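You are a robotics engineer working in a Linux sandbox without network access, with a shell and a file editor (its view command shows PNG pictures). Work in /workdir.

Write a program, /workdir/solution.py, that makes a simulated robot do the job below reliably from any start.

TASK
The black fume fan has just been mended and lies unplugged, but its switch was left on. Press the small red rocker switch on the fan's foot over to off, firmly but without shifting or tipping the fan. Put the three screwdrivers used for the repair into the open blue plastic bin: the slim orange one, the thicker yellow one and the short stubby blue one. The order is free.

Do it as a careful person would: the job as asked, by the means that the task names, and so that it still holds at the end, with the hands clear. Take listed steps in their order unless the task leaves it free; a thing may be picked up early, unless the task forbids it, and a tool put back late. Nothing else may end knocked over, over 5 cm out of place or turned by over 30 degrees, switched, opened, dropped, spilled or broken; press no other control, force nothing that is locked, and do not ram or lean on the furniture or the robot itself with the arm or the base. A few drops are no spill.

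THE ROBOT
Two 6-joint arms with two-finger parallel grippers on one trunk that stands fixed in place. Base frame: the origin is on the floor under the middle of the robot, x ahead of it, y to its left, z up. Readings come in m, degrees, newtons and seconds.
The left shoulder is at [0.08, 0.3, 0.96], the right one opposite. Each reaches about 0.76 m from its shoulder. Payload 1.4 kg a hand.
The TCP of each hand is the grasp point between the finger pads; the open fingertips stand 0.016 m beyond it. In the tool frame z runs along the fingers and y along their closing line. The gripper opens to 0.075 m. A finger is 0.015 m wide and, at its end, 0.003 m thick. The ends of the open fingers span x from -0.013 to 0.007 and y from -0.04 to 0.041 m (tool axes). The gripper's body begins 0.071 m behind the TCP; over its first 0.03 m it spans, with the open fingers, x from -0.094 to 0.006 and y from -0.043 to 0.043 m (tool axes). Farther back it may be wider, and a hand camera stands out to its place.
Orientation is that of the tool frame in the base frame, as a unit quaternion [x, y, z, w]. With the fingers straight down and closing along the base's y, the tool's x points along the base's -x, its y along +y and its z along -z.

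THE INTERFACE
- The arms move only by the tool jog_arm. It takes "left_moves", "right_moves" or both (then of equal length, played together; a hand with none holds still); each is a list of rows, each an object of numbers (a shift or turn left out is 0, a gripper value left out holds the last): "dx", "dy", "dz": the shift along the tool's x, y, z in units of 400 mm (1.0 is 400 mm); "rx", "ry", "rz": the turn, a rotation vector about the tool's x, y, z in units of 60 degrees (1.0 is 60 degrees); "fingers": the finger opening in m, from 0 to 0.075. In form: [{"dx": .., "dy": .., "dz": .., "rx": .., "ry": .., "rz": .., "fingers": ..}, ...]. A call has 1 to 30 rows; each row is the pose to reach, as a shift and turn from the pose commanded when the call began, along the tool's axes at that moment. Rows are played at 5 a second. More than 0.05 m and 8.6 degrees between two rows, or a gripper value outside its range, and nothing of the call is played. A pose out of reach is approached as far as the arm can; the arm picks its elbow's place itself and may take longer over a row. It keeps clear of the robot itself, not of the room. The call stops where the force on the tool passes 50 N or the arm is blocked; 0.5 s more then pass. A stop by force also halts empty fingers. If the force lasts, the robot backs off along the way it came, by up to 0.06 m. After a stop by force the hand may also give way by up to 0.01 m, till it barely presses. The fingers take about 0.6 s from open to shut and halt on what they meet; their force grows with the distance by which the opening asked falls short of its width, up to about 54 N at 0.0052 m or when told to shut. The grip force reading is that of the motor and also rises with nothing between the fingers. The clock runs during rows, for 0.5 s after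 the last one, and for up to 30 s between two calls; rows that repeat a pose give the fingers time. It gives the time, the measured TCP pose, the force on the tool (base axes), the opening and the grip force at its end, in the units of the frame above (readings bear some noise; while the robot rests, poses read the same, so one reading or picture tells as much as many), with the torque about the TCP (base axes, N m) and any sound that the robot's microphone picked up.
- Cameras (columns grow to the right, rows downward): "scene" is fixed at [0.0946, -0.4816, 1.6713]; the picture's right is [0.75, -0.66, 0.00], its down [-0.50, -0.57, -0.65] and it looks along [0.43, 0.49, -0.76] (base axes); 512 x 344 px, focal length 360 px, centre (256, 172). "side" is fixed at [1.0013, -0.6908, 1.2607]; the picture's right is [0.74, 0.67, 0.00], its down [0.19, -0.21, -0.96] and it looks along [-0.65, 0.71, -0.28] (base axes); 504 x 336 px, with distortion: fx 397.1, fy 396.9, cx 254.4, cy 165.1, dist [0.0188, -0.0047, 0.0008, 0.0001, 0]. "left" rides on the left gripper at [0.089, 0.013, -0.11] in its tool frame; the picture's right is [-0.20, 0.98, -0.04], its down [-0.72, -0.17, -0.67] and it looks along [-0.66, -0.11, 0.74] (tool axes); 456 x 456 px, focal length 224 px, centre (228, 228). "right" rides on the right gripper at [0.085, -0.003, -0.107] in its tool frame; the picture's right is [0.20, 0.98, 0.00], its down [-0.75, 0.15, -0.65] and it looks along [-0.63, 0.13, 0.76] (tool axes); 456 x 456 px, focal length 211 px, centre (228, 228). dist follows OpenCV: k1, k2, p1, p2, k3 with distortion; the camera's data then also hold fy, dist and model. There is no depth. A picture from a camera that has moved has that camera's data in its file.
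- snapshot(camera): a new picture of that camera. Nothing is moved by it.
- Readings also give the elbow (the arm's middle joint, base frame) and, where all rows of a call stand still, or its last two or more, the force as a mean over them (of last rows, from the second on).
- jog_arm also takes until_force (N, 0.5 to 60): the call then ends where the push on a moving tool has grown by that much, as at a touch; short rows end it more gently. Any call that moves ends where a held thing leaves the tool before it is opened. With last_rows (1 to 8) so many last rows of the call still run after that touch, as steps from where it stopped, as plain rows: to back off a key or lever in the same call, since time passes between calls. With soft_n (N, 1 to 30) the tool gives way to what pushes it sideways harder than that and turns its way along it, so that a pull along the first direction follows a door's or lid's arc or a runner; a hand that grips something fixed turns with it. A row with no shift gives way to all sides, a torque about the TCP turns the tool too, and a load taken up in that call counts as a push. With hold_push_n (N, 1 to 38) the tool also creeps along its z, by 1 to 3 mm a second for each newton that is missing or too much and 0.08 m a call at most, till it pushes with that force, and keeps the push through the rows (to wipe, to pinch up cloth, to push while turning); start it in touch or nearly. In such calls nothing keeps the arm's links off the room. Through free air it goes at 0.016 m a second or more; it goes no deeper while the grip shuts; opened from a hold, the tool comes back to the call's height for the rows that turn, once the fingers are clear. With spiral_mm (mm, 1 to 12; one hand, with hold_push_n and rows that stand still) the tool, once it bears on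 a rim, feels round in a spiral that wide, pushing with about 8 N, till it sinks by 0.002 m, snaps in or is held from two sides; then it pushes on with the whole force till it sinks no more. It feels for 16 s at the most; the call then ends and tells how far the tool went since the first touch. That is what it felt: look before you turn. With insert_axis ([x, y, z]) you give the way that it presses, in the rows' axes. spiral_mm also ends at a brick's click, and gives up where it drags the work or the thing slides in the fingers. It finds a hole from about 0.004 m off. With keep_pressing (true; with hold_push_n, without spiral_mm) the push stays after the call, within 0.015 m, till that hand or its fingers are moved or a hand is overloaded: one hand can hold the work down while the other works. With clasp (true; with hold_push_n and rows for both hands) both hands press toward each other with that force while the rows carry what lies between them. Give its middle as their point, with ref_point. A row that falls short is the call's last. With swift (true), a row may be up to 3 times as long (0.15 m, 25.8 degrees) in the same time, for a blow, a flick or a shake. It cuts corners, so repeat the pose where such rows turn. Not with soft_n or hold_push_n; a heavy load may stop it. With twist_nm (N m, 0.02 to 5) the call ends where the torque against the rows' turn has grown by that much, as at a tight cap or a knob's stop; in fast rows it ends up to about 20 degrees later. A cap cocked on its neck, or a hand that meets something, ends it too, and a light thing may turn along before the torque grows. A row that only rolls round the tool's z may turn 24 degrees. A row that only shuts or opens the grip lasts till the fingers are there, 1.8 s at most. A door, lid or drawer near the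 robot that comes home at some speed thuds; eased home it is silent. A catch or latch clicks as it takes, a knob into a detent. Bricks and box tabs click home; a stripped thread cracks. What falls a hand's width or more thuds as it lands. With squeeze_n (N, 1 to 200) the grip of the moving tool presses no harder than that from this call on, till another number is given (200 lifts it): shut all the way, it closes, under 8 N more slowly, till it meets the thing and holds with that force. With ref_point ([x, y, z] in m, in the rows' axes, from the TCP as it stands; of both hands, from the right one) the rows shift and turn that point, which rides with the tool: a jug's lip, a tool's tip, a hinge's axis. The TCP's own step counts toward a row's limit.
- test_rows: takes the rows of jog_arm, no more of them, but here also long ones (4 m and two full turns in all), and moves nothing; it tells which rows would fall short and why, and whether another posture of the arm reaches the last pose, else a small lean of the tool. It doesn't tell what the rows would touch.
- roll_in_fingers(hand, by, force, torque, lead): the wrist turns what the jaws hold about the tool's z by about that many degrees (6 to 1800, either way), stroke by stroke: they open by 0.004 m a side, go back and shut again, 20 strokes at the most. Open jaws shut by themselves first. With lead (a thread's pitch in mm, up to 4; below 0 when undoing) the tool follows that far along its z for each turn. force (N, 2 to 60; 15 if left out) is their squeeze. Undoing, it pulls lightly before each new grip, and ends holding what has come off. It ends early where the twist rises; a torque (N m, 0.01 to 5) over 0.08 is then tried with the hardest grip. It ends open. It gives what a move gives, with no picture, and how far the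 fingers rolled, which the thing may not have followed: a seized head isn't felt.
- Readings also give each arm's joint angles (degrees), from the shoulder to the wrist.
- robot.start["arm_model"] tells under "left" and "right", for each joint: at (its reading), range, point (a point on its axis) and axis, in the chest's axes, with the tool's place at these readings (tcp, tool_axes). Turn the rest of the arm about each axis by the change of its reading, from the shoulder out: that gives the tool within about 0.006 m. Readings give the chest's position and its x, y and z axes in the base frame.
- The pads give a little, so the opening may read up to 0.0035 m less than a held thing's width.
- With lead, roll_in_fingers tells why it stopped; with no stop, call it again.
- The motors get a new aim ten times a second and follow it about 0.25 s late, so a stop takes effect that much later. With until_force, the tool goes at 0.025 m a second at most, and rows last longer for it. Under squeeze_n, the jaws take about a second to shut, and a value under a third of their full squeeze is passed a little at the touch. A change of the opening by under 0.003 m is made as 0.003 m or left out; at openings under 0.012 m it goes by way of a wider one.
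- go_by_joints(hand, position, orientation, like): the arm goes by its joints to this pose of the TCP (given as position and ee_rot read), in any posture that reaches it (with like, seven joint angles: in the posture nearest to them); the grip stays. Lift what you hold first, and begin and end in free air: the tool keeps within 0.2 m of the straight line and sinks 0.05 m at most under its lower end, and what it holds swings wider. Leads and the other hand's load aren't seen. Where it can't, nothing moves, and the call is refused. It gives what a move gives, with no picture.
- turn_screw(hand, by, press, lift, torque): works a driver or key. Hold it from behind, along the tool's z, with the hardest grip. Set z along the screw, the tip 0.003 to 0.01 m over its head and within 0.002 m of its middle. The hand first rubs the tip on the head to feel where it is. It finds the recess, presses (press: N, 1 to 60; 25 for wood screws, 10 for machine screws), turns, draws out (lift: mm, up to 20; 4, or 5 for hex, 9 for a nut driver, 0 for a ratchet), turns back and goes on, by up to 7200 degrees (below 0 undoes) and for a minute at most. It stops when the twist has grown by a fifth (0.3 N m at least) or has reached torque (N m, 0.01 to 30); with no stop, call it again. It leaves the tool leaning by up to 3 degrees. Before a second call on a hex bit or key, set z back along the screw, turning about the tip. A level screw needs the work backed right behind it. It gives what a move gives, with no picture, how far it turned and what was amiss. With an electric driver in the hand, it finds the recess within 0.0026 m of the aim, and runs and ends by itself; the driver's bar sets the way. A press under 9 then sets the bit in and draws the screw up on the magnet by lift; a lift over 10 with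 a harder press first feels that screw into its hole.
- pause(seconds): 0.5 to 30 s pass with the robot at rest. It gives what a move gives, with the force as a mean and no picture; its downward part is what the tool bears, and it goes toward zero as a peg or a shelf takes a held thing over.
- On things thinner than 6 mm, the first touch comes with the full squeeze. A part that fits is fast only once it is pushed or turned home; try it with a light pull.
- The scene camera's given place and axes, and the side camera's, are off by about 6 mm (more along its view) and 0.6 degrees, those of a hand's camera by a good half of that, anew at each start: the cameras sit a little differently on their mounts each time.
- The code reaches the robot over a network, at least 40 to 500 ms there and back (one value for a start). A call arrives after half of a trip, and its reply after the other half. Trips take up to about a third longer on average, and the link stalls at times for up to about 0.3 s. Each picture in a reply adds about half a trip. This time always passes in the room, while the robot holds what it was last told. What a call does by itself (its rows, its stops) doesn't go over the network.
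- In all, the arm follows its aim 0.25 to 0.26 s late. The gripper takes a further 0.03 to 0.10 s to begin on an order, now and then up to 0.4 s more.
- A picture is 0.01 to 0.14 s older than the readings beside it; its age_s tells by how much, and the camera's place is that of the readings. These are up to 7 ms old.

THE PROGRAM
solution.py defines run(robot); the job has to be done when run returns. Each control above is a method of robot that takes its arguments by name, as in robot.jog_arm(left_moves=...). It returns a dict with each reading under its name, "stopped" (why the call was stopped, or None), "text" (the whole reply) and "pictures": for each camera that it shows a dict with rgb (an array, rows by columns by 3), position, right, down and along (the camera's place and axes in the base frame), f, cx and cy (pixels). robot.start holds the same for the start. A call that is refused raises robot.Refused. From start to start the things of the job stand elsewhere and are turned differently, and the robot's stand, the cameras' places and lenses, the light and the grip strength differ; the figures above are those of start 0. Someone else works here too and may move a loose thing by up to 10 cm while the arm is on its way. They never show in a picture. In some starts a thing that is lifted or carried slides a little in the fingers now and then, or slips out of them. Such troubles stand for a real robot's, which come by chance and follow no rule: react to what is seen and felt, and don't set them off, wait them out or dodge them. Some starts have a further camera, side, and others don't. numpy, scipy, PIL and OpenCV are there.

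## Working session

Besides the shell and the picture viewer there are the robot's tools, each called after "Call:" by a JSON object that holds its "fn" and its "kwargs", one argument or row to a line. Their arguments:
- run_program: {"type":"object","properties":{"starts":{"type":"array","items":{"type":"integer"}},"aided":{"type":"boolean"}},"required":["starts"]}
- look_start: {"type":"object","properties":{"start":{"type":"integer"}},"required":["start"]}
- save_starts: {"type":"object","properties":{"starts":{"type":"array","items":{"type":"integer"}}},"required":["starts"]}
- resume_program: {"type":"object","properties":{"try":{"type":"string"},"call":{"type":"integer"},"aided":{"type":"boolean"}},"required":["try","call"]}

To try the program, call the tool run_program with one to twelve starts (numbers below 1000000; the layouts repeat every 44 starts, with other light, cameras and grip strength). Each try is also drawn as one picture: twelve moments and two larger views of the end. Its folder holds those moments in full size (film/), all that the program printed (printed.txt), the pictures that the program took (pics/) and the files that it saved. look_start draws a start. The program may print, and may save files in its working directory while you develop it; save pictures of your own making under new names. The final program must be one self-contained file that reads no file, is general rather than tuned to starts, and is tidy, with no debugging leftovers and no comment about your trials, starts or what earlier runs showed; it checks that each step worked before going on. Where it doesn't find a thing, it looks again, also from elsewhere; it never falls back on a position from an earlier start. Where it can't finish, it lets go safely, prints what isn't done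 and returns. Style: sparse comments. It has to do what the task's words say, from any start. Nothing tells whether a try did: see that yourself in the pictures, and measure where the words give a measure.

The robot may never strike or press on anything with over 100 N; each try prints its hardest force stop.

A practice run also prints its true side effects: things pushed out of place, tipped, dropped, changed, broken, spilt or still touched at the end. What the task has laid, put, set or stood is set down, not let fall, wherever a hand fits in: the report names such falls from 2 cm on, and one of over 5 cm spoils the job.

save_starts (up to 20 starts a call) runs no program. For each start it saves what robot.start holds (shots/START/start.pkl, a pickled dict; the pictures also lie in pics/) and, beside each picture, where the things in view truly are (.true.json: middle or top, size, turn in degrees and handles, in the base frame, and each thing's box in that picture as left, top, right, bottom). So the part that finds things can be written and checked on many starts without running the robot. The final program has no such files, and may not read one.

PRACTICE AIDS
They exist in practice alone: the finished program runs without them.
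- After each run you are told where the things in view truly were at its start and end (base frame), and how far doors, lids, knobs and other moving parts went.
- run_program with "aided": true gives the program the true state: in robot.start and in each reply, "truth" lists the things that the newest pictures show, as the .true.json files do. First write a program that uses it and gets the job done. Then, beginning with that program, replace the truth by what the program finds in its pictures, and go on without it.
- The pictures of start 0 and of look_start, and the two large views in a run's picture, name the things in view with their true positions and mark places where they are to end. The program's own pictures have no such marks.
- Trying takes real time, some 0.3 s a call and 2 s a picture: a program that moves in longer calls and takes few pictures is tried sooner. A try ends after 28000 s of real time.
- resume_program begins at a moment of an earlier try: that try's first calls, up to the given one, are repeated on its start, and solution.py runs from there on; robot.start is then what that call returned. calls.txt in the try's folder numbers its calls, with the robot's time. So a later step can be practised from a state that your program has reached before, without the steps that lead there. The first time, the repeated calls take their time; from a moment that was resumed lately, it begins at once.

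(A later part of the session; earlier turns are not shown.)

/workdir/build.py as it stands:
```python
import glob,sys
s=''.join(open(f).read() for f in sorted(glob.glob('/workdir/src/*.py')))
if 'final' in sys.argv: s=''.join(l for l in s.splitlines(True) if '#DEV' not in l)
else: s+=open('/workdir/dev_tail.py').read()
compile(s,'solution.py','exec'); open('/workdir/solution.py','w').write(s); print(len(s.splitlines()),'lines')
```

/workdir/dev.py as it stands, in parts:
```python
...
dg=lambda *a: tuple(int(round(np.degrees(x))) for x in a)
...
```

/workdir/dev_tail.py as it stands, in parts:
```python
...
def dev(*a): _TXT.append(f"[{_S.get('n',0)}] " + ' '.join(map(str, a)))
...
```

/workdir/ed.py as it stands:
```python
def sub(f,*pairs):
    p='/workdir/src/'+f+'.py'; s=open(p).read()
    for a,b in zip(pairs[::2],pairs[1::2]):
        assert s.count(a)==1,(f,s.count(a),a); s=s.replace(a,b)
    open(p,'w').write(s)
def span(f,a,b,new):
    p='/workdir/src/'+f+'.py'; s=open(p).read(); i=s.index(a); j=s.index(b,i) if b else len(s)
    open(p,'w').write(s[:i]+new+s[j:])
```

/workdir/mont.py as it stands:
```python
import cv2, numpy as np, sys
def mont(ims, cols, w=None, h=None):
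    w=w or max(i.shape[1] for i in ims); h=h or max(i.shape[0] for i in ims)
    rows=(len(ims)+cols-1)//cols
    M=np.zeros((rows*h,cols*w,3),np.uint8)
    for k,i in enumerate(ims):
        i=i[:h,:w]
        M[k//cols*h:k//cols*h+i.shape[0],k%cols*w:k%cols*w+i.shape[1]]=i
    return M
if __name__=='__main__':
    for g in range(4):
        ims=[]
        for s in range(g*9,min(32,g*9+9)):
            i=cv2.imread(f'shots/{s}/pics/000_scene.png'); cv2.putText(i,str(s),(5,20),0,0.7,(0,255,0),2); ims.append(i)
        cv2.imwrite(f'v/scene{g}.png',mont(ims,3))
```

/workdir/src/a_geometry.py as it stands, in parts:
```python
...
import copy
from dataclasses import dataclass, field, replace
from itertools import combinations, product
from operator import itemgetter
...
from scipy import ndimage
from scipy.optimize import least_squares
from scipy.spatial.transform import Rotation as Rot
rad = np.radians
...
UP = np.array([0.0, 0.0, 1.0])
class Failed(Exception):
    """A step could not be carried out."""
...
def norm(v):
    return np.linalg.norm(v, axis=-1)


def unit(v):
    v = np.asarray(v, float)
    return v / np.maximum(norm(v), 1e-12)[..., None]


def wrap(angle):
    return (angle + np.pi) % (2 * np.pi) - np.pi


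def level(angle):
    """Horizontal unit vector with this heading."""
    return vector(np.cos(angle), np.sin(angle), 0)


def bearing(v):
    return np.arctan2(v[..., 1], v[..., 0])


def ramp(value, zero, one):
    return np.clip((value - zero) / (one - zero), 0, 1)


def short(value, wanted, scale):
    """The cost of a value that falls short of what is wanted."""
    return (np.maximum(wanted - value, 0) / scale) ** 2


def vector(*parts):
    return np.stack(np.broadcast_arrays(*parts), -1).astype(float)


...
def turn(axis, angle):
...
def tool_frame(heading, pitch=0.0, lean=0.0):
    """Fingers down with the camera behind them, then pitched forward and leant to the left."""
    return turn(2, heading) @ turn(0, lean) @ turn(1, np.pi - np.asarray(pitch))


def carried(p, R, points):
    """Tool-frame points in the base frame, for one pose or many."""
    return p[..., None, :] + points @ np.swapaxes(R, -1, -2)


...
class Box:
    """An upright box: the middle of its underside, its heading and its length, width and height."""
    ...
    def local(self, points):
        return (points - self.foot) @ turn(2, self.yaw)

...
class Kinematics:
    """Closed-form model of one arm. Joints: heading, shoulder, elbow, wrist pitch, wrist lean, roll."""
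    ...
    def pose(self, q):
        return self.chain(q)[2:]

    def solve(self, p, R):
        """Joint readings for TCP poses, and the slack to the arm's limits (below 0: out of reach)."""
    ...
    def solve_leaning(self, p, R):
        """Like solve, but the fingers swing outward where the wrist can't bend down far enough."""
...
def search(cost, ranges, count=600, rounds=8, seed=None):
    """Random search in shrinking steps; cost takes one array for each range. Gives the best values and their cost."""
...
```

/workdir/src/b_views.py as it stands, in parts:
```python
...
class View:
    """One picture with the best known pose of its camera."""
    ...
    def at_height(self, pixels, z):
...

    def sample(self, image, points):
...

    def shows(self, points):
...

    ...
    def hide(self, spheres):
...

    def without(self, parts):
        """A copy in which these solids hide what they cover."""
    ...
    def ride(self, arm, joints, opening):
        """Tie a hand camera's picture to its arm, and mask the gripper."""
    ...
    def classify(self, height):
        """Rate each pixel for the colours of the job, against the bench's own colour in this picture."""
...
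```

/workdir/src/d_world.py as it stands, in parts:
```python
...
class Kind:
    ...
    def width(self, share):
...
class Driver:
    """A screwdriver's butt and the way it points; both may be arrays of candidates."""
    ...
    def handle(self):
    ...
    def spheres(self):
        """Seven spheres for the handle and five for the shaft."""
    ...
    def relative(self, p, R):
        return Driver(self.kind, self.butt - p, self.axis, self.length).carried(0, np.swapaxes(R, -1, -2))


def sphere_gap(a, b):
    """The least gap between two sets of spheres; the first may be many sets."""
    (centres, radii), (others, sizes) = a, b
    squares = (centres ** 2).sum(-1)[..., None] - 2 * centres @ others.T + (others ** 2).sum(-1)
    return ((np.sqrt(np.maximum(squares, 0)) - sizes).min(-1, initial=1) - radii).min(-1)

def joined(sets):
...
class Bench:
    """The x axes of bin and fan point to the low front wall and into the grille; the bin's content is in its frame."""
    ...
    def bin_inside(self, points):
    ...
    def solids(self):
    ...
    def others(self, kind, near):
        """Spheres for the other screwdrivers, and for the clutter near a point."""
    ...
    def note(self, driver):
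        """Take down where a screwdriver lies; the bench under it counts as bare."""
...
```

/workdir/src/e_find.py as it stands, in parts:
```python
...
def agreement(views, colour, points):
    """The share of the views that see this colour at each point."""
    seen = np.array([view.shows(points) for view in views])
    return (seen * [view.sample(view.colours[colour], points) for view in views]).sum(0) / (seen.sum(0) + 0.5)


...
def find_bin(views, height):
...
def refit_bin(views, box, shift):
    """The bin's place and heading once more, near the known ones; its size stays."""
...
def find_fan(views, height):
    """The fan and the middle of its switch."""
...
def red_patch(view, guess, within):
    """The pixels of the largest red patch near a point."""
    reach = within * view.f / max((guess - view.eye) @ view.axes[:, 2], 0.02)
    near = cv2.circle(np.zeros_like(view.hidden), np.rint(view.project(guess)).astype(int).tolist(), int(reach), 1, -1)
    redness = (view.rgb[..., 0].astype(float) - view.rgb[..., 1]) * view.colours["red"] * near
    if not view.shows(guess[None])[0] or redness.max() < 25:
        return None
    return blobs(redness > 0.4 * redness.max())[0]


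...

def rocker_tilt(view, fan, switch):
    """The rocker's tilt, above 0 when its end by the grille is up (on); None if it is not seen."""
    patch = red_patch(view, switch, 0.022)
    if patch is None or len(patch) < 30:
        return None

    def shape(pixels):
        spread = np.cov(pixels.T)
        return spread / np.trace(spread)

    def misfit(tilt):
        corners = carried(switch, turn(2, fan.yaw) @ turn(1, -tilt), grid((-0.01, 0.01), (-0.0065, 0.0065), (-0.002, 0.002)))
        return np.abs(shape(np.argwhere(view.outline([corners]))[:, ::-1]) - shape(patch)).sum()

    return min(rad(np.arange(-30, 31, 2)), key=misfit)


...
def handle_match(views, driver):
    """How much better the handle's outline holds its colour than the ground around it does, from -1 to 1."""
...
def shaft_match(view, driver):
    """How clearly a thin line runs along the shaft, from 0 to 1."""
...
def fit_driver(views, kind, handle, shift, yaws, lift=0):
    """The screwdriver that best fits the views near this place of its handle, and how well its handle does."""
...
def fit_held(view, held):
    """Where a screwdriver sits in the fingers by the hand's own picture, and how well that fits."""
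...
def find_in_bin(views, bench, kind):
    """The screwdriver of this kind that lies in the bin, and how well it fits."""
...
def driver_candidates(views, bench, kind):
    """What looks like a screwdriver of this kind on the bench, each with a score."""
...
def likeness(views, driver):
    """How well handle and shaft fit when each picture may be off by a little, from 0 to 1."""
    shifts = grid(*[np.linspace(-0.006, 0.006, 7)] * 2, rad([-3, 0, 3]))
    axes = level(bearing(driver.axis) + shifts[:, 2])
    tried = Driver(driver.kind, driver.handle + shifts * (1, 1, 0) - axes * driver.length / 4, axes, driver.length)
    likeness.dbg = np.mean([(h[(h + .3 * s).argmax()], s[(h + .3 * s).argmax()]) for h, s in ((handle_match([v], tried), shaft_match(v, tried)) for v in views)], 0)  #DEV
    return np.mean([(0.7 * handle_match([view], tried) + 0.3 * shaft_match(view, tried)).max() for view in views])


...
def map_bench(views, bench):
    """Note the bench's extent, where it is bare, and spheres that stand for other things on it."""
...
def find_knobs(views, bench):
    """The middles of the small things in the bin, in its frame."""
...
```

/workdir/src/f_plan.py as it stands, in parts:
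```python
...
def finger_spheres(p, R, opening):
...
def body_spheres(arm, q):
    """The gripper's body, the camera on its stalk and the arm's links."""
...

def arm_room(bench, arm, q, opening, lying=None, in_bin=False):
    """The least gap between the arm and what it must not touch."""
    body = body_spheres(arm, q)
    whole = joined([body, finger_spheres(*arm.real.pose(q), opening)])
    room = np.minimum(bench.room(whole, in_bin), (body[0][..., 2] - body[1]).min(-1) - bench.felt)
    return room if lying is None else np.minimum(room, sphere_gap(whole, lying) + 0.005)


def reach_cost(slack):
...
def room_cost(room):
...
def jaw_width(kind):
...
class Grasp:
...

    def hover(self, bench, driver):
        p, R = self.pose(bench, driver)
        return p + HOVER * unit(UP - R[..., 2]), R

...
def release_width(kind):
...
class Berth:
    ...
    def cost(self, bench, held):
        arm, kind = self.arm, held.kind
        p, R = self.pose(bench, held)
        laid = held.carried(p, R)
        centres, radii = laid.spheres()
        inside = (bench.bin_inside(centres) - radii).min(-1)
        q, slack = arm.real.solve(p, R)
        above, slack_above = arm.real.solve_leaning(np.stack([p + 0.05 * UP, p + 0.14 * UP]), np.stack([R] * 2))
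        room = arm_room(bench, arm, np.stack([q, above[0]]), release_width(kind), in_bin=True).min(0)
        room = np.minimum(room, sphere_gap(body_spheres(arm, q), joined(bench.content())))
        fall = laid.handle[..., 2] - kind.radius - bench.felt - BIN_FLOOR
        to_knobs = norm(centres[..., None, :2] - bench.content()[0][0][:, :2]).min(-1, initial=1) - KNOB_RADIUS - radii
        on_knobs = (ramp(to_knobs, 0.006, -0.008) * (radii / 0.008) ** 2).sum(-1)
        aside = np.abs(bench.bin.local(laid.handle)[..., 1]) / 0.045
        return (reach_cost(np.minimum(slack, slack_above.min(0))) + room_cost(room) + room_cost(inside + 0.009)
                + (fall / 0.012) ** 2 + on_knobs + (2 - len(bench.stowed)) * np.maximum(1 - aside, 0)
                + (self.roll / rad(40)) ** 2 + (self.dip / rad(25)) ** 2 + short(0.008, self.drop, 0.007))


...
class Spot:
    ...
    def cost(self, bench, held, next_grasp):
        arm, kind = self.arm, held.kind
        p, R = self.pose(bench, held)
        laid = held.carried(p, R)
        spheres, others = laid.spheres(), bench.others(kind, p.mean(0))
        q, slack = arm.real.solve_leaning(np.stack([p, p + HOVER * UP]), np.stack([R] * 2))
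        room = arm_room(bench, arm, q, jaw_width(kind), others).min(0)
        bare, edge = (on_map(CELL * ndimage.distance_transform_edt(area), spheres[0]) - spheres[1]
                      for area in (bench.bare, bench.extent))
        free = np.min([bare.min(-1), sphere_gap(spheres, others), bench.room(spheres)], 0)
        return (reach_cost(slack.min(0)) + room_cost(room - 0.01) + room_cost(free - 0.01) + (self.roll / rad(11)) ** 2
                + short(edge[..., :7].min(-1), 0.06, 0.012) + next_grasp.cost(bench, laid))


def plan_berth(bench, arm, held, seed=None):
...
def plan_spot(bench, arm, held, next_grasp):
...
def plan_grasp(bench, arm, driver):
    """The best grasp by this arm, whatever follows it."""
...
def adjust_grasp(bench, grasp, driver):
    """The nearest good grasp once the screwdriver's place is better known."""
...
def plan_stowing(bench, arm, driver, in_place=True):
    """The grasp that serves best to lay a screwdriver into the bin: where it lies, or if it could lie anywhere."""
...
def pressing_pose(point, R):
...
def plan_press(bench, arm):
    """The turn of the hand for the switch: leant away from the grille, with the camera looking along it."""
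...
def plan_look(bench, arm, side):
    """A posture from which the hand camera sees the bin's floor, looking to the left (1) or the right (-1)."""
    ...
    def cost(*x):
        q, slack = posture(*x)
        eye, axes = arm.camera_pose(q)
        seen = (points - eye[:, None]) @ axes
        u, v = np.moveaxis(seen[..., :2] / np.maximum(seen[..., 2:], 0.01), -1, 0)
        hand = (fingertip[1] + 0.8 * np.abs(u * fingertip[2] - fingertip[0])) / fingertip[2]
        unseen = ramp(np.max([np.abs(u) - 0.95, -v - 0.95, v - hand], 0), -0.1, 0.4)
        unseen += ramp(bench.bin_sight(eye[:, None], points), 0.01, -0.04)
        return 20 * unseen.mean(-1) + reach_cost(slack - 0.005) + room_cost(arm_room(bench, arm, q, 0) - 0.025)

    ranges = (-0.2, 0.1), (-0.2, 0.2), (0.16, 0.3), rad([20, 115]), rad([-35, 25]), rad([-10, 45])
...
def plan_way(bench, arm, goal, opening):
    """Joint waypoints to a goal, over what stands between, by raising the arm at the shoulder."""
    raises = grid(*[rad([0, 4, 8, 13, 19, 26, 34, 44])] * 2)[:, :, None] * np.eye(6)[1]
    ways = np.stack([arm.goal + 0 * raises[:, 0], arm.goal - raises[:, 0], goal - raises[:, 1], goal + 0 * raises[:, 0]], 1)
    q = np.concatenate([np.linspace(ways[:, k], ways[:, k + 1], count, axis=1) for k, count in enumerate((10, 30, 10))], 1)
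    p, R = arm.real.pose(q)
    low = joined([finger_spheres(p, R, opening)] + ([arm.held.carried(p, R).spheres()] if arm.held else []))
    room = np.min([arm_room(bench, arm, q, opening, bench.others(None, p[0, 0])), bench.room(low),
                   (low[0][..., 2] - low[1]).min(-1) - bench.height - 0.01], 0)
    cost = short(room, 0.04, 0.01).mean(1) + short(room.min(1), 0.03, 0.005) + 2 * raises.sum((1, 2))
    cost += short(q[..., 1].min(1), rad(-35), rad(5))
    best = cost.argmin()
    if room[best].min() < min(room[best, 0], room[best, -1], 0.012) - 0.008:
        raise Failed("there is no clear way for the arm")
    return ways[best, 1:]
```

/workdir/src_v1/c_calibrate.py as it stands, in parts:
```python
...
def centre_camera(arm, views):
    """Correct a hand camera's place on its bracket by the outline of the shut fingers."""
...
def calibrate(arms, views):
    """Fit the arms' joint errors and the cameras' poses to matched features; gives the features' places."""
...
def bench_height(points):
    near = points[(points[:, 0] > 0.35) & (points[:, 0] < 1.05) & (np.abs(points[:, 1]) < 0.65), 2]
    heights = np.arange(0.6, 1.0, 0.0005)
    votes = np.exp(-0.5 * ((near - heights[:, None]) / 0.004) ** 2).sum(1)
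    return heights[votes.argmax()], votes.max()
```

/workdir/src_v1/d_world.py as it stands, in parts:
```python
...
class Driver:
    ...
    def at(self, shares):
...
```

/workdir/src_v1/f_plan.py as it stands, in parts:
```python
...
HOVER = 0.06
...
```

```bash
cd /workdir && export OMP_NUM_THREADS=1 && cat > src/g_robot.py <<'E'


# ---------------------------------------------------------------- the robot

PLAY = rad([0.2, 0.5, 0.45, 0.45, 0.35, 0.3])  # by which friction leaves each joint short of its aim
STIFFNESS = np.array([80, 80, 80, 10, 10, 10])  # N m a radian
FULL_SQUEEZE, LIGHT_SQUEEZE = 200, 7


class Arm:
    """Goal is the posture wanted; aim is the one commanded, which leads it by the joints' play."""

    def __init__(self, name, start):
        self.name, self.side = name, 1 if name == "left" else -1
        self.ideal = self.real = Kinematics(start["arm_model"][name], np.array(start["chest position"]))
        self.held = None
        self.read(start)
        self.aim = self.goal = self.joints
        view, (p, R) = View(start["pictures"][name]), self.ideal.pose(self.joints)
        self.eye, self.lens = (view.eye - p) @ R, R.T @ view.axes

    def read(self, reply):
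        p, R = np.array(reply[f"{self.name}_position"]), Rot.from_quat(reply[f"{self.name}_ee_rot"]).as_matrix()
        self.joints = self.ideal.solve(p, R)[0]
        self.opening = reply[f"{self.name}_grip_width"]
        self.force = np.array(reply.get(f"{self.name}_mean force", reply[f"{self.name}_ft_force"]))  #DEV
        if self.opening < 0.0015 or "left the tool" in str(reply.get("stopped")):
            self.held = None

    def camera_pose(self, joints):
        p, R = self.real.pose(joints)
        return p + R @ self.eye, R @ self.lens

    def fingertip(self, joints):
        p, R = self.real.pose(joints)
        return p + R @ FINGERTIP

    def posture(self, x, y, z, heading, pitch, lean=0):
        """Joint angles for a pose that is given for the left arm and mirrored for the right."""
        frame = tool_frame(*rad([self.side * heading, pitch, self.side * lean]))
        return self.ideal.solve(np.array([x, self.side * y, z]), frame)[0]

    def line(self, p, R):
        """Joint waypoints along a straight line to a pose."""
        p0, R0 = self.real.pose(self.goal)
        shares = np.linspace(0, 1, 9)[1:, None]
        frames = R0 @ Rot.from_rotvec(shares * Rot.from_matrix(R0.T @ R).as_rotvec()).as_matrix()
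        q, slack = self.real.solve_leaning(p0 + shares * (p - p0), frames)
        if slack.min() < -0.006:
            raise Failed("the arm does not reach that far")
        return q

    @property
    def lag(self):
        """How far the fingertip is from its goal."""
        return self.fingertip(self.joints) - self.fingertip(self.goal)


class Robot:
    def __init__(self, api):
        self.api = api
        self.left, self.right = self.arms = [Arm(name, api.start) for name in ("left", "right")]
        self.fixed = {name: View(picture) for name, picture in api.start["pictures"].items()
                      if name not in ("left", "right")}
        self.clicks = 0

    def look(self, camera):
        view = View(self.api.snapshot(camera=camera)["pictures"][camera])
        if camera in self.fixed:
            view.eye, view.axes = self.fixed[camera].eye, self.fixed[camera].axes
            self.fixed[camera] = view
        for arm in sorted(self.arms, key=lambda arm: arm.name != camera):
            if arm.name == camera:
                view.ride(arm, arm.joints, arm.opening)
            else:
                view.hide(body_spheres(arm, arm.joints))
                view.hide(finger_spheres(*arm.real.pose(arm.joints), arm.opening))
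        return view

    def send(self, aims, fingers=None, **options):
        """One jog_arm call that takes the arms through these postures; gives why it was cut short, if it was."""
        for arm, q in aims.items():
            (p0, R0), (p, R) = arm.ideal.pose(arm.aim), arm.ideal.pose(np.array(q))
            steps = np.c_[(p - p0) @ R0 / 0.4, Rot.from_matrix(R0.T @ R).as_rotvec(degrees=True) / 60]
            if fingers is not None:
                steps = np.c_[steps, np.broadcast_to(fingers, len(q))]
            options[f"{arm.name}_moves"] = [dict(zip(("dx", "dy", "dz", "rx", "ry", "rz", "fingers"), row))
                                            for row in steps.tolist()]
        try:
            reply = self.api.jog_arm(**options)
        except self.api.Refused as refusal:
            raise Failed(f"a move was refused ({refusal})") from None
        self.clicks += "click" in str(reply.get("heard"))
        trouble = reply["stopped"] or next((key for key in reply if "out of reach" in key), None)
        for arm in self.arms:
            arm.read(reply)
            if arm in aims:
                arm.aim, arm.goal = (arm.joints, arm.joints) if trouble else (aims[arm][-1], arm.goal)
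        if reply["stopped"]:
            raise Failed(reply["stopped"].split(";")[0])
        return trouble

    def move(self, ways, fingers=None, step=0.035):
        """Take each arm through its joint waypoints, by about this step a row, and let it come to rest."""
        paths, goals = {}, {arm: np.atleast_2d(way)[-1] for arm, way in ways.items()}
        for arm, way in ways.items():
            corners = np.vstack([arm.goal, way])
            q = np.concatenate(np.linspace(corners[:-1], corners[1:], 25, axis=1))
            p, R = arm.ideal.pose(q)
            turns = Rot.from_matrix(R[:-1].transpose(0, 2, 1) @ R[1:]).magnitude()
            rows = np.r_[0, np.cumsum(np.maximum(norm(np.diff(p, axis=0)) / step, turns / rad(6)) + 1e-9)]
            paths[arm] = interp1d(rows / rows[-1], q, axis=0), rows[-1]
        count = int(np.ceil(max(length for _, length in paths.values())))
        aims = {}
        for arm, (path, _) in paths.items():
            q = path(np.arange(1, count + 1) / count)
            before = np.vstack([[arm.joints] * 3, q])[:count]
            aims[arm] = q + PLAY * np.clip((q - before) / rad(0.2), -1, 1)
        for part in np.array_split(np.minimum(np.arange(count + 2), count - 1), (count + 31) // 30):
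            trouble = self.send({arm: q[part] for arm, q in aims.items()}, fingers)
            if trouble and max(norm(arm.fingertip(arm.joints) - arm.fingertip(goals[arm])) for arm in ways) > 0.015:
                raise Failed(trouble)
        for arm in ways:
            arm.goal = goals[arm]

    def slide(self, arm, p, R, fingers=None, step=0.015):
        self.move({arm: arm.line(p, R)}, fingers, step)

    def settle(self, arm, within=0.0025):
        """In free air, nudge the joints till the arm stands at its goal."""
        for _ in range(3):
            if within < norm(arm.lag) < 0.02:
                way = np.clip((arm.goal - arm.joints) / rad(0.2), -1, 1)
                self.send({arm: [arm.goal + way * np.clip(way * (arm.aim - arm.joints), 0.8 * PLAY, 3 * PLAY)] * 2})

    def lower(self, arm, p, R):
        """Go down to a pose step by step, no farther than a touch; gives the distance by which it falls short."""
        start = arm.real.pose(arm.goal)[0]
        for stop in np.linspace(start, p, 2 + int(norm(p - start) / 0.02))[1:]:
            self.slide(arm, stop, R, step=0.008)
            missing = arm.real.pose(arm.joints)[0] - p
            dev('    lower', round(missing[2] * 1e3), arm.lag * 1e3)  #DEV
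            if arm.lag[2] > 0.011:
                self.slide(arm, p + (missing[2] - 0.002) * UP, R)
                break
        return missing[2]

    def push(self, arm, force):
        """Bear on what the fingertip touches with this force, by the give of the joints."""
        levers = (arm.fingertip(arm.goal + 1e-4 * np.eye(6)) - arm.fingertip(arm.goal)) / 1e-4
        aim = arm.goal + levers @ force / STIFFNESS
        self.send({arm: [*np.linspace(arm.aim, aim, 4)[1:], aim]})

    def grip(self, arm, opening, squeeze=FULL_SQUEEZE):
        self.send({arm: [arm.aim] * 4}, opening, squeeze_n=squeeze)
E
cat > src/h_job.py <<'E'


# ---------------------------------------------------------------- the job

PARK = 0.27, 0.36, 1.09, 0, 24
AHEAD = 0.40, 0.28, 1.12, -10, 29
MIDDLE = 0.36, 0.08, 1.12, -10, 29
FORWARD = 0.45, 0.0, 1.11, -20, 37, -14
ACROSS = 0.46, 0.16, 1.11, -100, 10, 33
SAG = 0.003
TOO_COSTLY = 70


class Job:
    def __init__(self, api):
        self.robot = Robot(api)
        self.bench = None
        self.fan_off = False
        self.decoys = []

    # -- getting about

    def travel(self, arm, goal, fingers=None):
        """Move one arm through free air, with the other one parked."""
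        for other in self.robot.arms:
            if other is not arm:
                self.park(other)
        self.robot.move({arm: plan_way(self.bench, arm, goal, max(arm.opening, fingers or 0))}, fingers)

    def hover(self, arm, p, R, fingers=None):
        self.travel(arm, arm.real.solve_leaning(p, R)[0], fingers)
        self.robot.settle(arm, 0.005)

    def park(self, arm):
        goal = arm.posture(*PARK)
        if norm(arm.goal - goal) > 0.05:
            self.robot.move({arm: plan_way(self.bench, arm, goal, arm.opening) if self.bench else goal})

    def withdraw(self, arm):
        """Lift a hand that is low over the bench or in the bin."""
        bench, (p, R) = self.bench, arm.real.pose(arm.goal)
        if bench.bin_inside(p) > 0 and p[2] < bench.height + BIN_HOVER:
            self.robot.slide(arm, vector(*p[:2], bench.height + BIN_HOVER + 0.02), R)
        elif p[2] < bench.height + HOVER:
            self.robot.slide(arm, p + (bench.height + HOVER + 0.02 - p[2]) * unit(UP - R[:, 2]), R)

    # -- looking

    def look(self, camera):
        view = self.robot.look(camera)
        view.classify(self.bench.height)
        return view

    def look_from(self, arm, posture):
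        self.travel(arm, posture, None if arm.held else 0)
        return self.look(arm.name)

    def survey(self):
        """Look at the bench from many places, calibrate arms and cameras by that, and find everything."""
        robot, views = self.robot, []
        left, right = robot.arms
        stops = ({left: PARK, right: PARK}, {left: MIDDLE, right: AHEAD}, {left: FORWARD}, {left: ACROSS},
                 {left: AHEAD, right: MIDDLE}, {right: FORWARD}, {right: ACROSS})
        for stop in stops:
            robot.move({arm: arm.posture(*pose) for arm, pose in stop.items()}, fingers=0)
            views += [robot.look(camera) for camera in [arm.name for arm in stop] + ([] if views else list(robot.fixed))]
        for arm in robot.arms:
            centre_camera(arm, [view for view in views if view.arm is arm])
        height = bench_height(calibrate(robot.arms, views))
        for view in views:
            view.classify(height)
        self.bench = Bench(height, find_bin(views, height), *find_fan(views, height), felt=height + SAG)
        map_bench(views, self.bench)
        self.note_drivers(views)

    def note_drivers(self, views):
        """Find the screwdrivers that are not in the bin yet; gives the kinds that are not seen."""
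        bench, missing = self.bench, []
        bench.lying.clear()
        for kind in KINDS:
            if kind not in bench.stowed:
                found = [(score - 0.12 * sum(d.kind is kind and norm(d.handle - driver.handle) < 0.025 for d in self.decoys),
                          driver) for score, driver in driver_candidates(views, bench, kind)]
                score, driver = max(found, key=itemgetter(0), default=(0, None))
                dev('seen', kind.name, round(score, 2), driver and ((driver.handle[:2] * 1e3).round(), dg(bearing(driver.axis))))  #DEV
                if score > 0.5:
                    bench.note(driver)
                else:
                    missing.append(kind)
        return missing

    def note_fixtures(self, views):
        """Follow the bin and the fan if they have been moved."""
        bench = self.bench
        with suppress(Failed):
            box = find_bin(views, bench.height)
            if norm(box.foot - bench.bin.foot) > 0.02:
                dev('BIN MOVED', (box.foot - bench.bin.foot) * 1e3)  #DEV
                bench.bin = Box(box.foot, bench.bin.yaw + wrap(2 * (box.yaw - bench.bin.yaw)) / 2, bench.bin.size)
        with suppress(Failed):
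            fan, switch = find_fan(views, bench.height)
            if norm(switch - bench.switch) > 0.015:
                dev('FAN MOVED', (switch - bench.switch) * 1e3)  #DEV
                bench.fan, bench.switch = fan, switch

    def look_round(self):
        """After a surprise, look from one place after another till everything is found again."""
        bench, (left, right) = self.bench, self.robot.arms
        views = []
        for arm in (right, left):
            views += [self.look_from(arm, arm.posture(*pose)) for pose in (ACROSS, FORWARD, MIDDLE, AHEAD)]
            views += [self.look(camera) for camera in self.robot.fixed]
            if arm is right:
                views.append(self.look(left.name))
                self.note_fixtures(views)
            missing = self.note_drivers(views)
            if not missing:
                return
        views = self.look_into_bin()
        for kind in missing:
            driver, match = find_in_bin(views, bench, kind)
            dev('  in bin?', kind.name, round(match, 2))  #DEV
            if match > 0.45:
                bench.stowed[kind] = driver.relative(*bench.bin.frame)

    def look_into_bin(self):
        bench, arm = self.bench, self.robot.right
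        for _ in range(3):
            views = [self.look_from(arm, plan_look(bench, arm, side)) for side in (1, -1)]
            before = bench.bin
            for shift in (0.025, 0.11, 0.025):
                bench.bin, filled = refit_bin(views, bench.bin, shift)
                if filled > 0.93 and norm(bench.bin.foot - before.foot) < 0.02:
                    break
            dev('bin', (bench.bin.foot - before.foot)[:2] * 1e3, dg(bench.bin.yaw - before.yaw), round(filled, 2))  #DEV
            if filled < 0.75:
                bench.bin = before
                raise Failed("the bin is not where it was")
            if norm(bench.bin.foot - before.foot) < 0.03:
                break
        if bench.knobs is None:
            bench.knobs = find_knobs(views, bench)
            dev('knobs', len(bench.knobs))  #DEV
        return views

    # -- the switch

    def switch_off(self):
        robot, bench = self.robot, self.bench
        R, cost, arm = min(((*plan_press(bench, arm), arm) for arm in robot.arms), key=itemgetter(1))
        dev('press', arm.name, round(cost, 1), dg(np.arccos(-R[2, 2])))  #DEV
        if cost > TOO_COSTLY:
            raise Failed("the switch is out of reach")
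        inward, behind = level(bench.fan.yaw), level(bearing(R[:, 0]))
        standoff = 0.06 * UP - 0.05 * inward + 0.02 * behind
        target = vector(*bench.switch[:2], bench.height + SAG + 0.031) + 0.006 * inward
        self.hover(arm, *pressing_pose(target + standoff, R), 0)
        target = rocker_end(self.look(arm.name), bench.fan, target, 0.035)
        robot.slide(arm, *pressing_pose(target + 0.02 * UP - 0.008 * inward, R))
        target = rocker_end(self.look(arm.name), bench.fan, target, 0.025)
        clicks = robot.clicks
        for _ in range(4):
            self.touch_down(arm, *pressing_pose(target, R), 0.0012)
            tip = arm.fingertip(arm.joints)
            old = target  #DEV
            target = rocker_end(self.look(arm.name), bench.fan, tip, 0.03)
            miss = (tip - target) @ turn(2, bench.fan.yaw)
            dev('  tip', (tip - old) * 1e3, 'miss', miss * 1e3, 'h', round((tip[2] - bench.height) * 1e3, 1))  #DEV
            if robot.clicks > clicks or (abs(miss[0]) < 0.002 and abs(miss[1]) < 0.005):
                break
            robot.slide(arm, *pressing_pose(tip + 0.012 * UP, R))
        else:
            raise Failed("the fingertip does not land on the rocker")
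        arm.goal = arm.joints
        for force in (3, 4.5, 6, 8, 11, 14):
            if robot.clicks == clicks:
                robot.push(arm, -force * UP)
                dev('  push', force, (arm.fingertip(arm.joints) - tip) * 1e3, arm.force)  #DEV
        robot.slide(arm, *pressing_pose(target + 0.02 * UP - 0.002 * inward, R))
        tilt = rocker_tilt(self.look(arm.name), bench.fan, target - 0.006 * inward - 0.003 * UP)
        dev('  clicked', robot.clicks > clicks, tilt is not None and dg(tilt))  #DEV
        self.fan_off = robot.clicks > clicks
        robot.slide(arm, *pressing_pose(target + standoff, R))
        if not self.fan_off:
            raise Failed("the rocker did not go over")

    def touch_down(self, arm, p, R, within):
        """Lower the hand till it bears lightly; gives the height at which it does, above the one expected."""
        self.robot.slide(arm, p + 0.012 * UP, R)
        self.robot.settle(arm, within)
        for depth in (0.002, 0.007, 0.012, 0.017):
            self.robot.slide(arm, p - depth * UP, R, step=0.006)
            dev('    touch', depth, arm.lag * 1e3, arm.force)  #DEV
            if arm.lag[2] > 0.0045:
                break
        return arm.lag[2] - depth

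    # -- the screwdrivers

    def aim(self, grasp, kind, views, lift):
        """Place a screwdriver by the hand's own pictures and suit the grasp to it."""
        bench, known = self.bench, self.bench.lying[kind]
        seen, _ = fit_driver(views, kind, vector(*known.handle[:2], bench.felt + 0.95 * kind.radius), 0.03,
                             bearing(known.axis) + rad([-25, 25]), lift)
        score = likeness(views[-1:], seen)
        dev('  aim', round(score, 2), (seen.handle - known.handle) * 1e3, dg(wrap(bearing(seen.axis) - bearing(known.axis))), round(seen.length * 1e3))  #DEV
        if score < 0.5:
            self.decoys.append(known)
            raise Failed(f"the {kind.name} screwdriver is not where it was")
        grasp, cost = adjust_grasp(bench, grasp, bench.note(seen))
        if cost > TOO_COSTLY:
            raise Failed(f"the {kind.name} screwdriver is out of reach")
        return grasp

    def pick(self, planned, kind):
        robot, bench, arm = self.robot, self.bench, planned.arm
        self.hover(arm, *planned.hover(bench, bench.lying[kind]), jaw_width(kind))
        views = [self.look(arm.name).without(bench.solids())]
        grasp = self.aim(planned, kind, views, 0)
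        robot.slide(arm, *grasp.hover(bench, bench.lying[kind], 0.045))
        p, R = grasp.pose(bench, bench.lying[kind])
        if robot.lower(arm, p + 0.022 * UP, R) > 0.011:
            raise Failed("something is in the way of the hand")
        views.append(self.look(arm.name).without(bench.solids()))
        grasp = self.aim(grasp, kind, views, 0.008)
        opening = min(2 * kind.radius + 0.016 + 0.03 * abs(np.sin(grasp.twist)), jaw_width(kind))
        stilt = (opening / 2 - kind.radius) * abs(R[2, 1]) * UP  # a leaning hand stands higher while it is open
        for _ in range(3):
            p, R = grasp.pose(bench, bench.lying[kind])
            robot.slide(arm, p + 0.02 * UP, R, opening)
            rise = self.touch_down(arm, p + stilt, R, 0.002)
            self.look(arm.name)  #DEV
            dev('  rise', round(rise * 1e3, 1), round((bench.felt + rise - bench.height) * 1e3, 1))  #DEV
            if bench.felt + rise > bench.height + 0.016:
                raise Failed("something is in the way of the fingers")
            bench.felt += rise
            grasp = self.aim(grasp, kind, views, 0.002)
            driver, there = bench.lying[kind], arm.real.pose(arm.joints)[0]
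            miss = (there - grasp.pose(bench, driver)[0]) @ turn(2, bearing(driver.axis))
            if abs(miss[0]) < 0.006 and abs(miss[1]) < 0.006:
                break
        robot.slide(arm, p + (rise - 0.003) * UP, R)
        robot.grip(arm, 0, LIGHT_SQUEEZE)
        slack = arm.opening - kind.width(grasp.share)
        dev('  grip', round(arm.opening * 1e3, 1), 'slack', round(slack * 1e3, 1), 'miss', miss * 1e3, arm.lag * 1e3)  #DEV
        if not -0.3 * kind.width(grasp.share) - 0.001 < slack < 0.008:
            robot.grip(arm, opening)
            raise Failed(f"the {kind.name} screwdriver is not between the fingers")
        robot.grip(arm, 0)
        arm.held = bench.lying.pop(kind).relative(*arm.real.pose(arm.joints)).between_fingers()
        robot.slide(arm, *grasp.hover(bench, driver))
        self.check_hold(arm)

    def check_hold(self, arm):
        """See that the screwdriver is in the hand, and follow it if it has slid; gives the picture."""
        if not arm.held:
            raise Failed("the screwdriver is no longer in the hand")
        view = self.look(arm.name)
        held, match = fit_held(view, arm.held)
        before = handle_match([view], arm.held.carried(view.tcp, view.tool))
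        dev('  hold', round(arm.opening * 1e3, 1), round(before, 2), round(match, 2), fit_held.dbg * (1e3, 1e3, 57.3))  #DEV
        if match > max(0.75, before + 0.12):
            arm.held = held
        return view

    def lay(self, arm, p, R, opening, shortfall):
        """Lower the screwdriver, let go if it is down within the shortfall, and rise; gives where it lies."""
        robot, above = self.robot, arm.real.pose(arm.goal)[0]
        missing = robot.lower(arm, p, R)
        dev('  down', round(missing * 1e3), arm.lag * 1e3, round(arm.opening * 1e3, 1))  #DEV
        self.look(arm.name)  #DEV
        laid = None
        if arm.held and missing < shortfall:
            laid, arm.held = arm.held.carried(*arm.real.pose(arm.joints)), None
            robot.grip(arm, opening)
        robot.slide(arm, above, R)
        self.look(arm.name)  #DEV
        return laid

    def lay_on_bench(self, arm, next_grasp):
        bench, kind = self.bench, arm.held.kind
        for attempt in range(3):
            spot, cost = plan_spot(bench, arm, arm.held, next_grasp)
            dev(f'  spot {cost:.1f} {spot.x:.2f} {spot.y:.2f} {dg(spot.yaw, spot.roll)}')  #DEV
            p, R = spot.pose(bench, arm.held)
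            self.hover(arm, p + 0.055 * UP, R)
            laid = self.lay(arm, p - 0.003 * UP, R, jaw_width(kind), 0.015 + 0.01 * attempt)
            if laid:
                bench.note(laid)
                return
            self.check_hold(arm)
            bench.clutter = np.vstack([bench.clutter, p])
        raise Failed(f"there is no room to set the {kind.name} screwdriver down")

    def lay_in_bin(self, arm, seed):
        """Gives where the screwdriver lies in the bin, or None if it does not go in as it is held."""
        bench, kind = self.bench, arm.held.kind
        blocked, bin_checked = 0, False
        for _ in range(6):
            held = arm.held
            berth, cost = plan_berth(bench, arm, held, seed)
            dev(f'  berth {cost:.1f} {berth.along:.1f} {berth.across:.1f} {dg(berth.yaw, berth.dip, berth.roll)} {berth.drop*1e3:.0f}')  #DEV
            if cost > TOO_COSTLY:
                break
            p, R = berth.pose(bench, held)
            self.hover(arm, p + BIN_HOVER * UP, R)
            box, filled = refit_bin([self.check_hold(arm)], bench.bin, 0.025)
            dev('  bin', (box.foot - bench.bin.foot)[:2] * 1e3, dg(box.yaw - bench.bin.yaw), round(filled, 2))  #DEV
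            if arm.held is not held:
                continue
            if bin_checked or (filled > 0.75 and norm(box.corners() - bench.bin.corners()).max() < 0.02):
                laid = self.lay(arm, p, R, release_width(kind), 0.016 + 0.006 * blocked)
                if laid:
                    return laid
                self.check_hold(arm)
                blocked += 1
                bench.wall = min(bench.wall + 0.003, 0.009)
            self.look_into_bin()
            self.check_hold(arm)
            bin_checked = True
        return None

    def easiest_grasp(self, kind):
        return min((plan_grasp(self.bench, arm, self.bench.lying[kind]) for arm in self.robot.arms), key=itemgetter(1))

    def stow(self, kind):
        """Lay a screwdriver into the bin, by way of another place on the bench if it has to be taken anew."""
        bench, right = self.bench, self.robot.right
        if bench.knobs is None:
            self.look_into_bin()
        for relays in range(4):
            if kind not in bench.lying:
                raise Failed(f"the {kind.name} screwdriver is not in sight")
            bench.felt = bench.height + SAG
            driver = bench.note(bench.lying[kind])
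            direct, cost, seed = plan_stowing(bench, right, driver)
            ideal, least, _ = plan_stowing(bench, right, driver, in_place=False)
            easy, effort = self.easiest_grasp(kind)
            dev(kind.name, f'direct {cost:.1f} {direct.share:.2f} {dg(direct.pivot, direct.roll, direct.twist)} ideal {least:.1f} {dg(ideal.pivot, ideal.twist)} easy {easy.arm.name} {effort:.1f} {easy.share:.2f} {dg(easy.pivot, easy.roll, easy.twist)}')  #DEV
            if cost < min(least + effort + 3 + 5 * relays, TOO_COSTLY):
                self.pick(direct, kind)
                laid = self.lay_in_bin(right, seed)
                if laid:
                    return self.check_stowed(laid)
                self.lay_on_bench(right, ideal)
            elif effort < TOO_COSTLY:
                self.pick(easy, kind)
                self.lay_on_bench(easy.arm, ideal)
            else:
                raise Failed(f"the {kind.name} screwdriver is out of reach")
        raise Failed(f"the {kind.name} screwdriver does not go into the bin")

    def check_stowed(self, laid):
        bench, kind = self.bench, laid.kind
        bench.stowed[kind] = laid.relative(*bench.bin.frame)
        driver, match = find_in_bin(self.look_into_bin(), bench, kind)
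        dev('  stowed', kind.name, round(match, 2), (driver.handle - laid.handle) * 1e3)  #DEV

    # -- the whole

    def free_hands(self):
        """Lift the hands clear, and set down what they still hold."""
        for arm in self.robot.arms:
            with suppress(Failed):
                self.withdraw(arm)
            if arm.held:
                self.lay_on_bench(arm, Grasp(arm, 0.25, 0, 0, 0))

    def undone(self):
        stowed = self.bench.stowed if self.bench else {}
        steps = {} if self.fan_off else {"switch the fan off": self.switch_off}
        return steps | {f"put the {kind.name} screwdriver into the bin": partial(self.stow, kind)
                        for kind in KINDS if kind not in stowed}

    def work(self):
        """Try the steps, turning to another when one keeps failing; gives the troubles met with each."""
        troubles = {name: [] for name in self.undone()}
        while steps := {name: step for name, step in self.undone().items() if len(troubles[name]) < 6}:
            name = min(steps, key=lambda name: len(troubles[name]) // 2)
            try:
                if self.bench is None:
                    self.survey()
                steps[name]()
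            except Failed as trouble:
                dev('FAILED', trouble)  #DEV
                troubles[name].append(trouble)
                if self.bench:
                    with suppress(Failed):
                        self.free_hands()
                        self.look_round()
        return troubles


def run(robot):
    job = Job(robot)
    troubles = job.work()
    for arm in job.robot.arms:
        with suppress(Failed):
            job.park(arm)
    for name in job.undone():
        print(f"Not done: {name} ({troubles[name][-1]}).")
E
python - <<'E'
from ed import *
sub('a_geometry','from dataclasses import dataclass, field, replace\n','from contextlib import suppress\nfrom dataclasses import dataclass, field\nfrom functools import partial\n','from scipy.optimize','from scipy.interpolate import interp1d\nfrom scipy.optimize')
sub('c_calibrate','return heights[votes.argmax()], votes.max()','return heights[votes.argmax()]')
sub('d_world','''.carried(0, np.swapaxes(R, -1, -2))
''','''.carried(0, np.swapaxes(R, -1, -2))

    def between_fingers(self):
        """In the tool frame: as the shutting fingers centre and straighten it."""
        gripped = -self.butt @ self.axis
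        axis = unit(self.axis * (1, 0, 1))
        return Driver(self.kind, (self.butt + gripped * self.axis) * (1, 0, 1) - gripped * axis, axis, self.length)
''')
sub('f_plan','''    def hover(self, bench, driver):
        p, R = self.pose(bench, driver)
        return p + HOVER *''','''    def hover(self, bench, driver, distance=HOVER):
        p, R = self.pose(bench, driver)
        return p + distance *''','p + 0.14 * UP','p + BIN_HOVER * UP','np.stack([p, p + HOVER * UP])','np.stack([p, p + 0.06 * UP])',
'''        return 20 * unseen.mean(-1) + reach_cost(slack - 0.005) + room_cost(arm_room(bench, arm, q, 0) - 0.025)
''','''        room = np.minimum(arm_room(bench, arm, q, 0), bench.room(load_spheres(arm, q, 0)))
        return 20 * unseen.mean(-1) + reach_cost(slack - 0.005) + room_cost(room - 0.025)
''',
'''def arm_room(''','''def load_spheres(arm, q, opening):
    """The fingers and what they hold."""
    p, R = arm.real.pose(q)
    return joined([finger_spheres(p, R, opening)] + ([arm.held.carried(p, R).spheres()] if arm.held else []))


def arm_room(''',
'''    p, R = arm.real.pose(q)
    low = joined([finger_spheres(p, R, opening)] + ([arm.held.carried(p, R).spheres()] if arm.held else []))
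    room = np.min([arm_room(bench, arm, q, opening, bench.others(None, p[0, 0])), bench.room(low),
''','''    low = load_spheres(arm, q, opening)
    room = np.min([arm_room(bench, arm, q, opening, bench.others(None, arm.fingertip(goal))), bench.room(low),
''')
sub('e_find','''def rocker_tilt(''','''def rocker_end(view, fan, guess, within):
    """Where to press the rocker: by its end at the grille, taken to be as high as the guess."""
    patch = red_patch(view, guess, within)
    if patch is None or len(patch) < 40:
        raise Failed("the switch is not where it was")
    x, y, z = fan.local(view.at_height(patch, guess[2])).T
    end = np.percentile(x, 97)
    return carried(*fan.frame, np.array([[end - 0.0035, y[x > end - 0.008].mean(), z[0]]]))[0]


def rocker_tilt(''',
'if not view.shows(guess[None])[0] or redness.max() < 25:','if redness.max() < 25:',
'for view in views]\n    lines','for view in views if view.shows(guess[None])[0]]\n    lines',
'''    return np.mean([(0.7 * handle_match([view], tried) + 0.3 * shaft_match(view, tried)).max() for view in views])
''','''    score = np.mean([(0.7 * handle_match([view], tried) + 0.3 * shaft_match(view, tried)).max() for view in views])
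    if driver.kind.name == "stubby":
        ends = tried.at([0, 0.1, 0.5, 0.6])
        score *= ramp(np.mean([view.sample(view.colours["blue"], ends) for view in views]), -0.2, 0.2)
    return score
''')
E
sed -i '/mount_camera/d' dev.py
cat > lg.py <<'E'
import sys,re,glob
pat=re.compile(sys.argv[1]); 
for r in sys.argv[2:]:
  for d in sorted(glob.glob('runs/'+(r.replace('_','_start') if '_' in r else r+'_*'))):
    print('==',d[5:])
    for l in open(d+'/dev.txt'):
        if pat.search(l): print(re.sub(r' +',' ',re.sub(r'array|np.float64|[(),]|; the commanded.*','',l.rstrip()))[:150])
E
python build.py
```

```text
1769 lines
```

Call:
{"fn": "run_program", "kwargs": {
  "starts": [16,11],
  "aided": true
}}

```text
start 16: the program ran to its end; ended at 122 s after 116 calls; force stops 0; side effects: fan switch is still touched; picture: runs/017_start16/film.png
truly, at the start (base frame, m): fume fan switch middle [0.605, 0.163, 0.873], turned to 12.0 degrees (shut -12.0, open 12.0); fume fan middle [0.638, 0.216, 0.921], turned -89.0 degrees; flat screwdriver middle [0.656, 0.0, 0.853], turned 169.0 degrees; knob bin middle [0.551, -0.341, 0.906], turned -107.0 degrees; stubby screwdriver middle [0.515, 0.117, 0.862], turned -165.0 degrees; cross-head screwdriver middle [0.693, -0.068, 0.86], turned 2.0 degrees; barrel knob middle [0.468, -0.352, 0.857], turned -13.0 degrees; skirted knob middle [0.482, -0.324, 0.857], turned -60.0 degrees; dome knob middle [0.5, -0.285, 0.86], turned -107.0 degrees; dome knob middle [0.511, -0.365, 0.86], turned 128.0 degrees; barrel knob middle [0.528, -0.335, 0.857], turned 81.0 degrees; skirted knob middle [0.536, -0.299, 0.857], turned 34.0 degrees; fan rotor middle [0.638, 0.216, 0.928], turned to 0.0 degrees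 (shut 0.0, open 360.0); skirted knob middle [0.556, -0.381, 0.857], turned -91.0 degrees; barrel knob middle [0.57, -0.311, 0.857], turned 175.0 degrees; fume fan cord middle [0.662, 0.312, 0.879]
truly, at the end (base frame, m): fume fan switch middle [0.605, 0.163, 0.873], turned to 11.6 degrees (shut -12.0, open 12.0); fume fan middle [0.638, 0.216, 0.921], turned -89.0 degrees; flat screwdriver middle [0.656, 0.0, 0.853], turned 169.0 degrees; knob bin middle [0.551, -0.341, 0.906], turned -107.0 degrees; stubby screwdriver middle [0.55, 0.048, 0.862], turned -159.0 degrees; cross-head screwdriver middle [0.693, -0.068, 0.86], turned 2.0 degrees; fan rotor middle [0.638, 0.216, 0.928], turned to -0.0 degrees (shut 0.0, open 360.0); fume fan cord middle [0.662, 0.312, 0.879]; roll of copper tape middle [0.767, 0.178, 0.872], turned -39.0 degrees; fume fan plug middle [0.663, 0.357, 0.865], turned -87.0 degrees; black test probe middle [0.892, 0.124, 0.851], turned 23.0 degrees; barrel knob middle [0.468, -0.352, 0.857], turned -13.0 degrees; preamp battery middle [0.909, 0.193, 0.855], turned -114.0 degrees; skirted knob middle [0.482, -0.324, 0.857], turned -60.0 degrees; dome knob middle [0.5, -0.285, 0.86], turned -107.0 degrees; dome knob middle [0.511, -0.365, 0.86], turned 128.0 degrees
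truly, parts that move: fume fan switch turns from -12 (shut) to 12 (open) degrees: 12 at the start, 11.6 to 12 on the way, 11.6 at the end; fan rotor turns from 0 (shut) to 360 (open) degrees: 0 at the start, 0 to 0 on the way, -0 at the end
Not done: switch the fan off (a move was refused (row 1 steps farther than a row can; nothing moved)).
Not done: put the stubby screwdriver into the bin (a move was refused (row 1 steps farther than a row can; nothing moved)).
Not done: put the yellow screwdriver into the bin (a move was refused (row 1 steps farther than a row can; nothing moved)).
Not done: put the orange screwdriver into the bin (a move was refused (row 1 steps farther than a row can; nothing moved)).

start 11: the program ran to its end; ended at 120 s after 123 calls; force stops 0; side effects: fan switch is still touched; picture: runs/017_start11/film.png
truly, at the start (base frame, m): fume fan switch middle [0.573, 0.146, 0.783], turned to 12.0 degrees (shut -12.0, open 12.0); fume fan middle [0.607, 0.191, 0.831], turned -88.0 degrees; flat screwdriver middle [0.787, 0.003, 0.763], turned 10.0 degrees; knob bin middle [0.58, -0.38, 0.811], turned -3.0 degrees; stubby screwdriver middle [0.512, 0.052, 0.771], turned 33.0 degrees; cross-head screwdriver middle [0.634, -0.096, 0.767], turned 2.0 degrees; barrel knob middle [0.547, -0.368, 0.766], turned -81.0 degrees; skirted knob middle [0.544, -0.403, 0.766], turned 138.0 degrees; dome knob middle [0.579, -0.362, 0.769], turned -34.0 degrees; dome knob middle [0.539, -0.44, 0.769], turned -3.0 degrees; barrel knob middle [0.58, -0.402, 0.766], turned -175.0 degrees; fan rotor middle [0.607, 0.191, 0.838], turned to 0.0 degrees (shut 0.0, open 360.0); fume fan plug middle [0.622, 0.315, 0.777], turned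 -89.0 degrees; dome knob middle [0.612, -0.412, 0.769], turned -128.0 degrees; fume fan cord middle [0.653, 0.247, 0.799]; black test lead middle [0.75, -0.154, 0.784]
truly, at the end (base frame, m): fume fan switch middle [0.573, 0.146, 0.783], turned to 6.5 degrees (shut -12.0, open 12.0); fume fan middle [0.607, 0.191, 0.831], turned -88.0 degrees; flat screwdriver middle [0.787, 0.003, 0.763], turned 10.0 degrees; knob bin middle [0.58, -0.38, 0.811], turned -3.0 degrees; stubby screwdriver middle [0.512, 0.052, 0.771], turned 33.0 degrees; cross-head screwdriver middle [0.634, -0.096, 0.767], turned 2.0 degrees; fan rotor middle [0.607, 0.191, 0.838], turned to 0.0 degrees (shut 0.0, open 360.0); fume fan cord middle [0.653, 0.247, 0.799]; fume fan plug middle [0.622, 0.315, 0.777], turned -89.0 degrees; roll of copper tape middle [0.745, 0.114, 0.778], turned -76.0 degrees; black test probe middle [0.841, 0.065, 0.761], turned 36.0 degrees; preamp battery middle [0.882, 0.189, 0.765], turned -176.0 degrees; spare pickup middle [0.821, 0.333, 0.764], turned -28.0 degrees; black test lead middle [0.75, -0.154, 0.784]; neck screw middle [0.823, 0.403, 0.76], turned 2.0 degrees; red test probe middle [0.853, -0.106, 0.765], turned -49.0 degrees
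truly, parts that move: fume fan switch turns from -12 (shut) to 12 (open) degrees: 12 at the start, 6.5 to 12 on the way, 6.5 at the end; fan rotor turns from 0 (shut) to 360 (open) degrees: 0 at the start, 0 to 0 on the way, 0 at the end
Not done: switch the fan off (a move was refused (row 1 steps farther than a row can; nothing moved)).
Not done: put the stubby screwdriver into the bin (a move was refused (row 1 steps farther than a row can; nothing moved)).
Not done: put the yellow screwdriver into the bin (a move was refused (row 1 steps farther than a row can; nothing moved)).
Not done: put the orange screwdriver into the bin (a move was refused (row 1 steps farther than a row can; nothing moved)).
```

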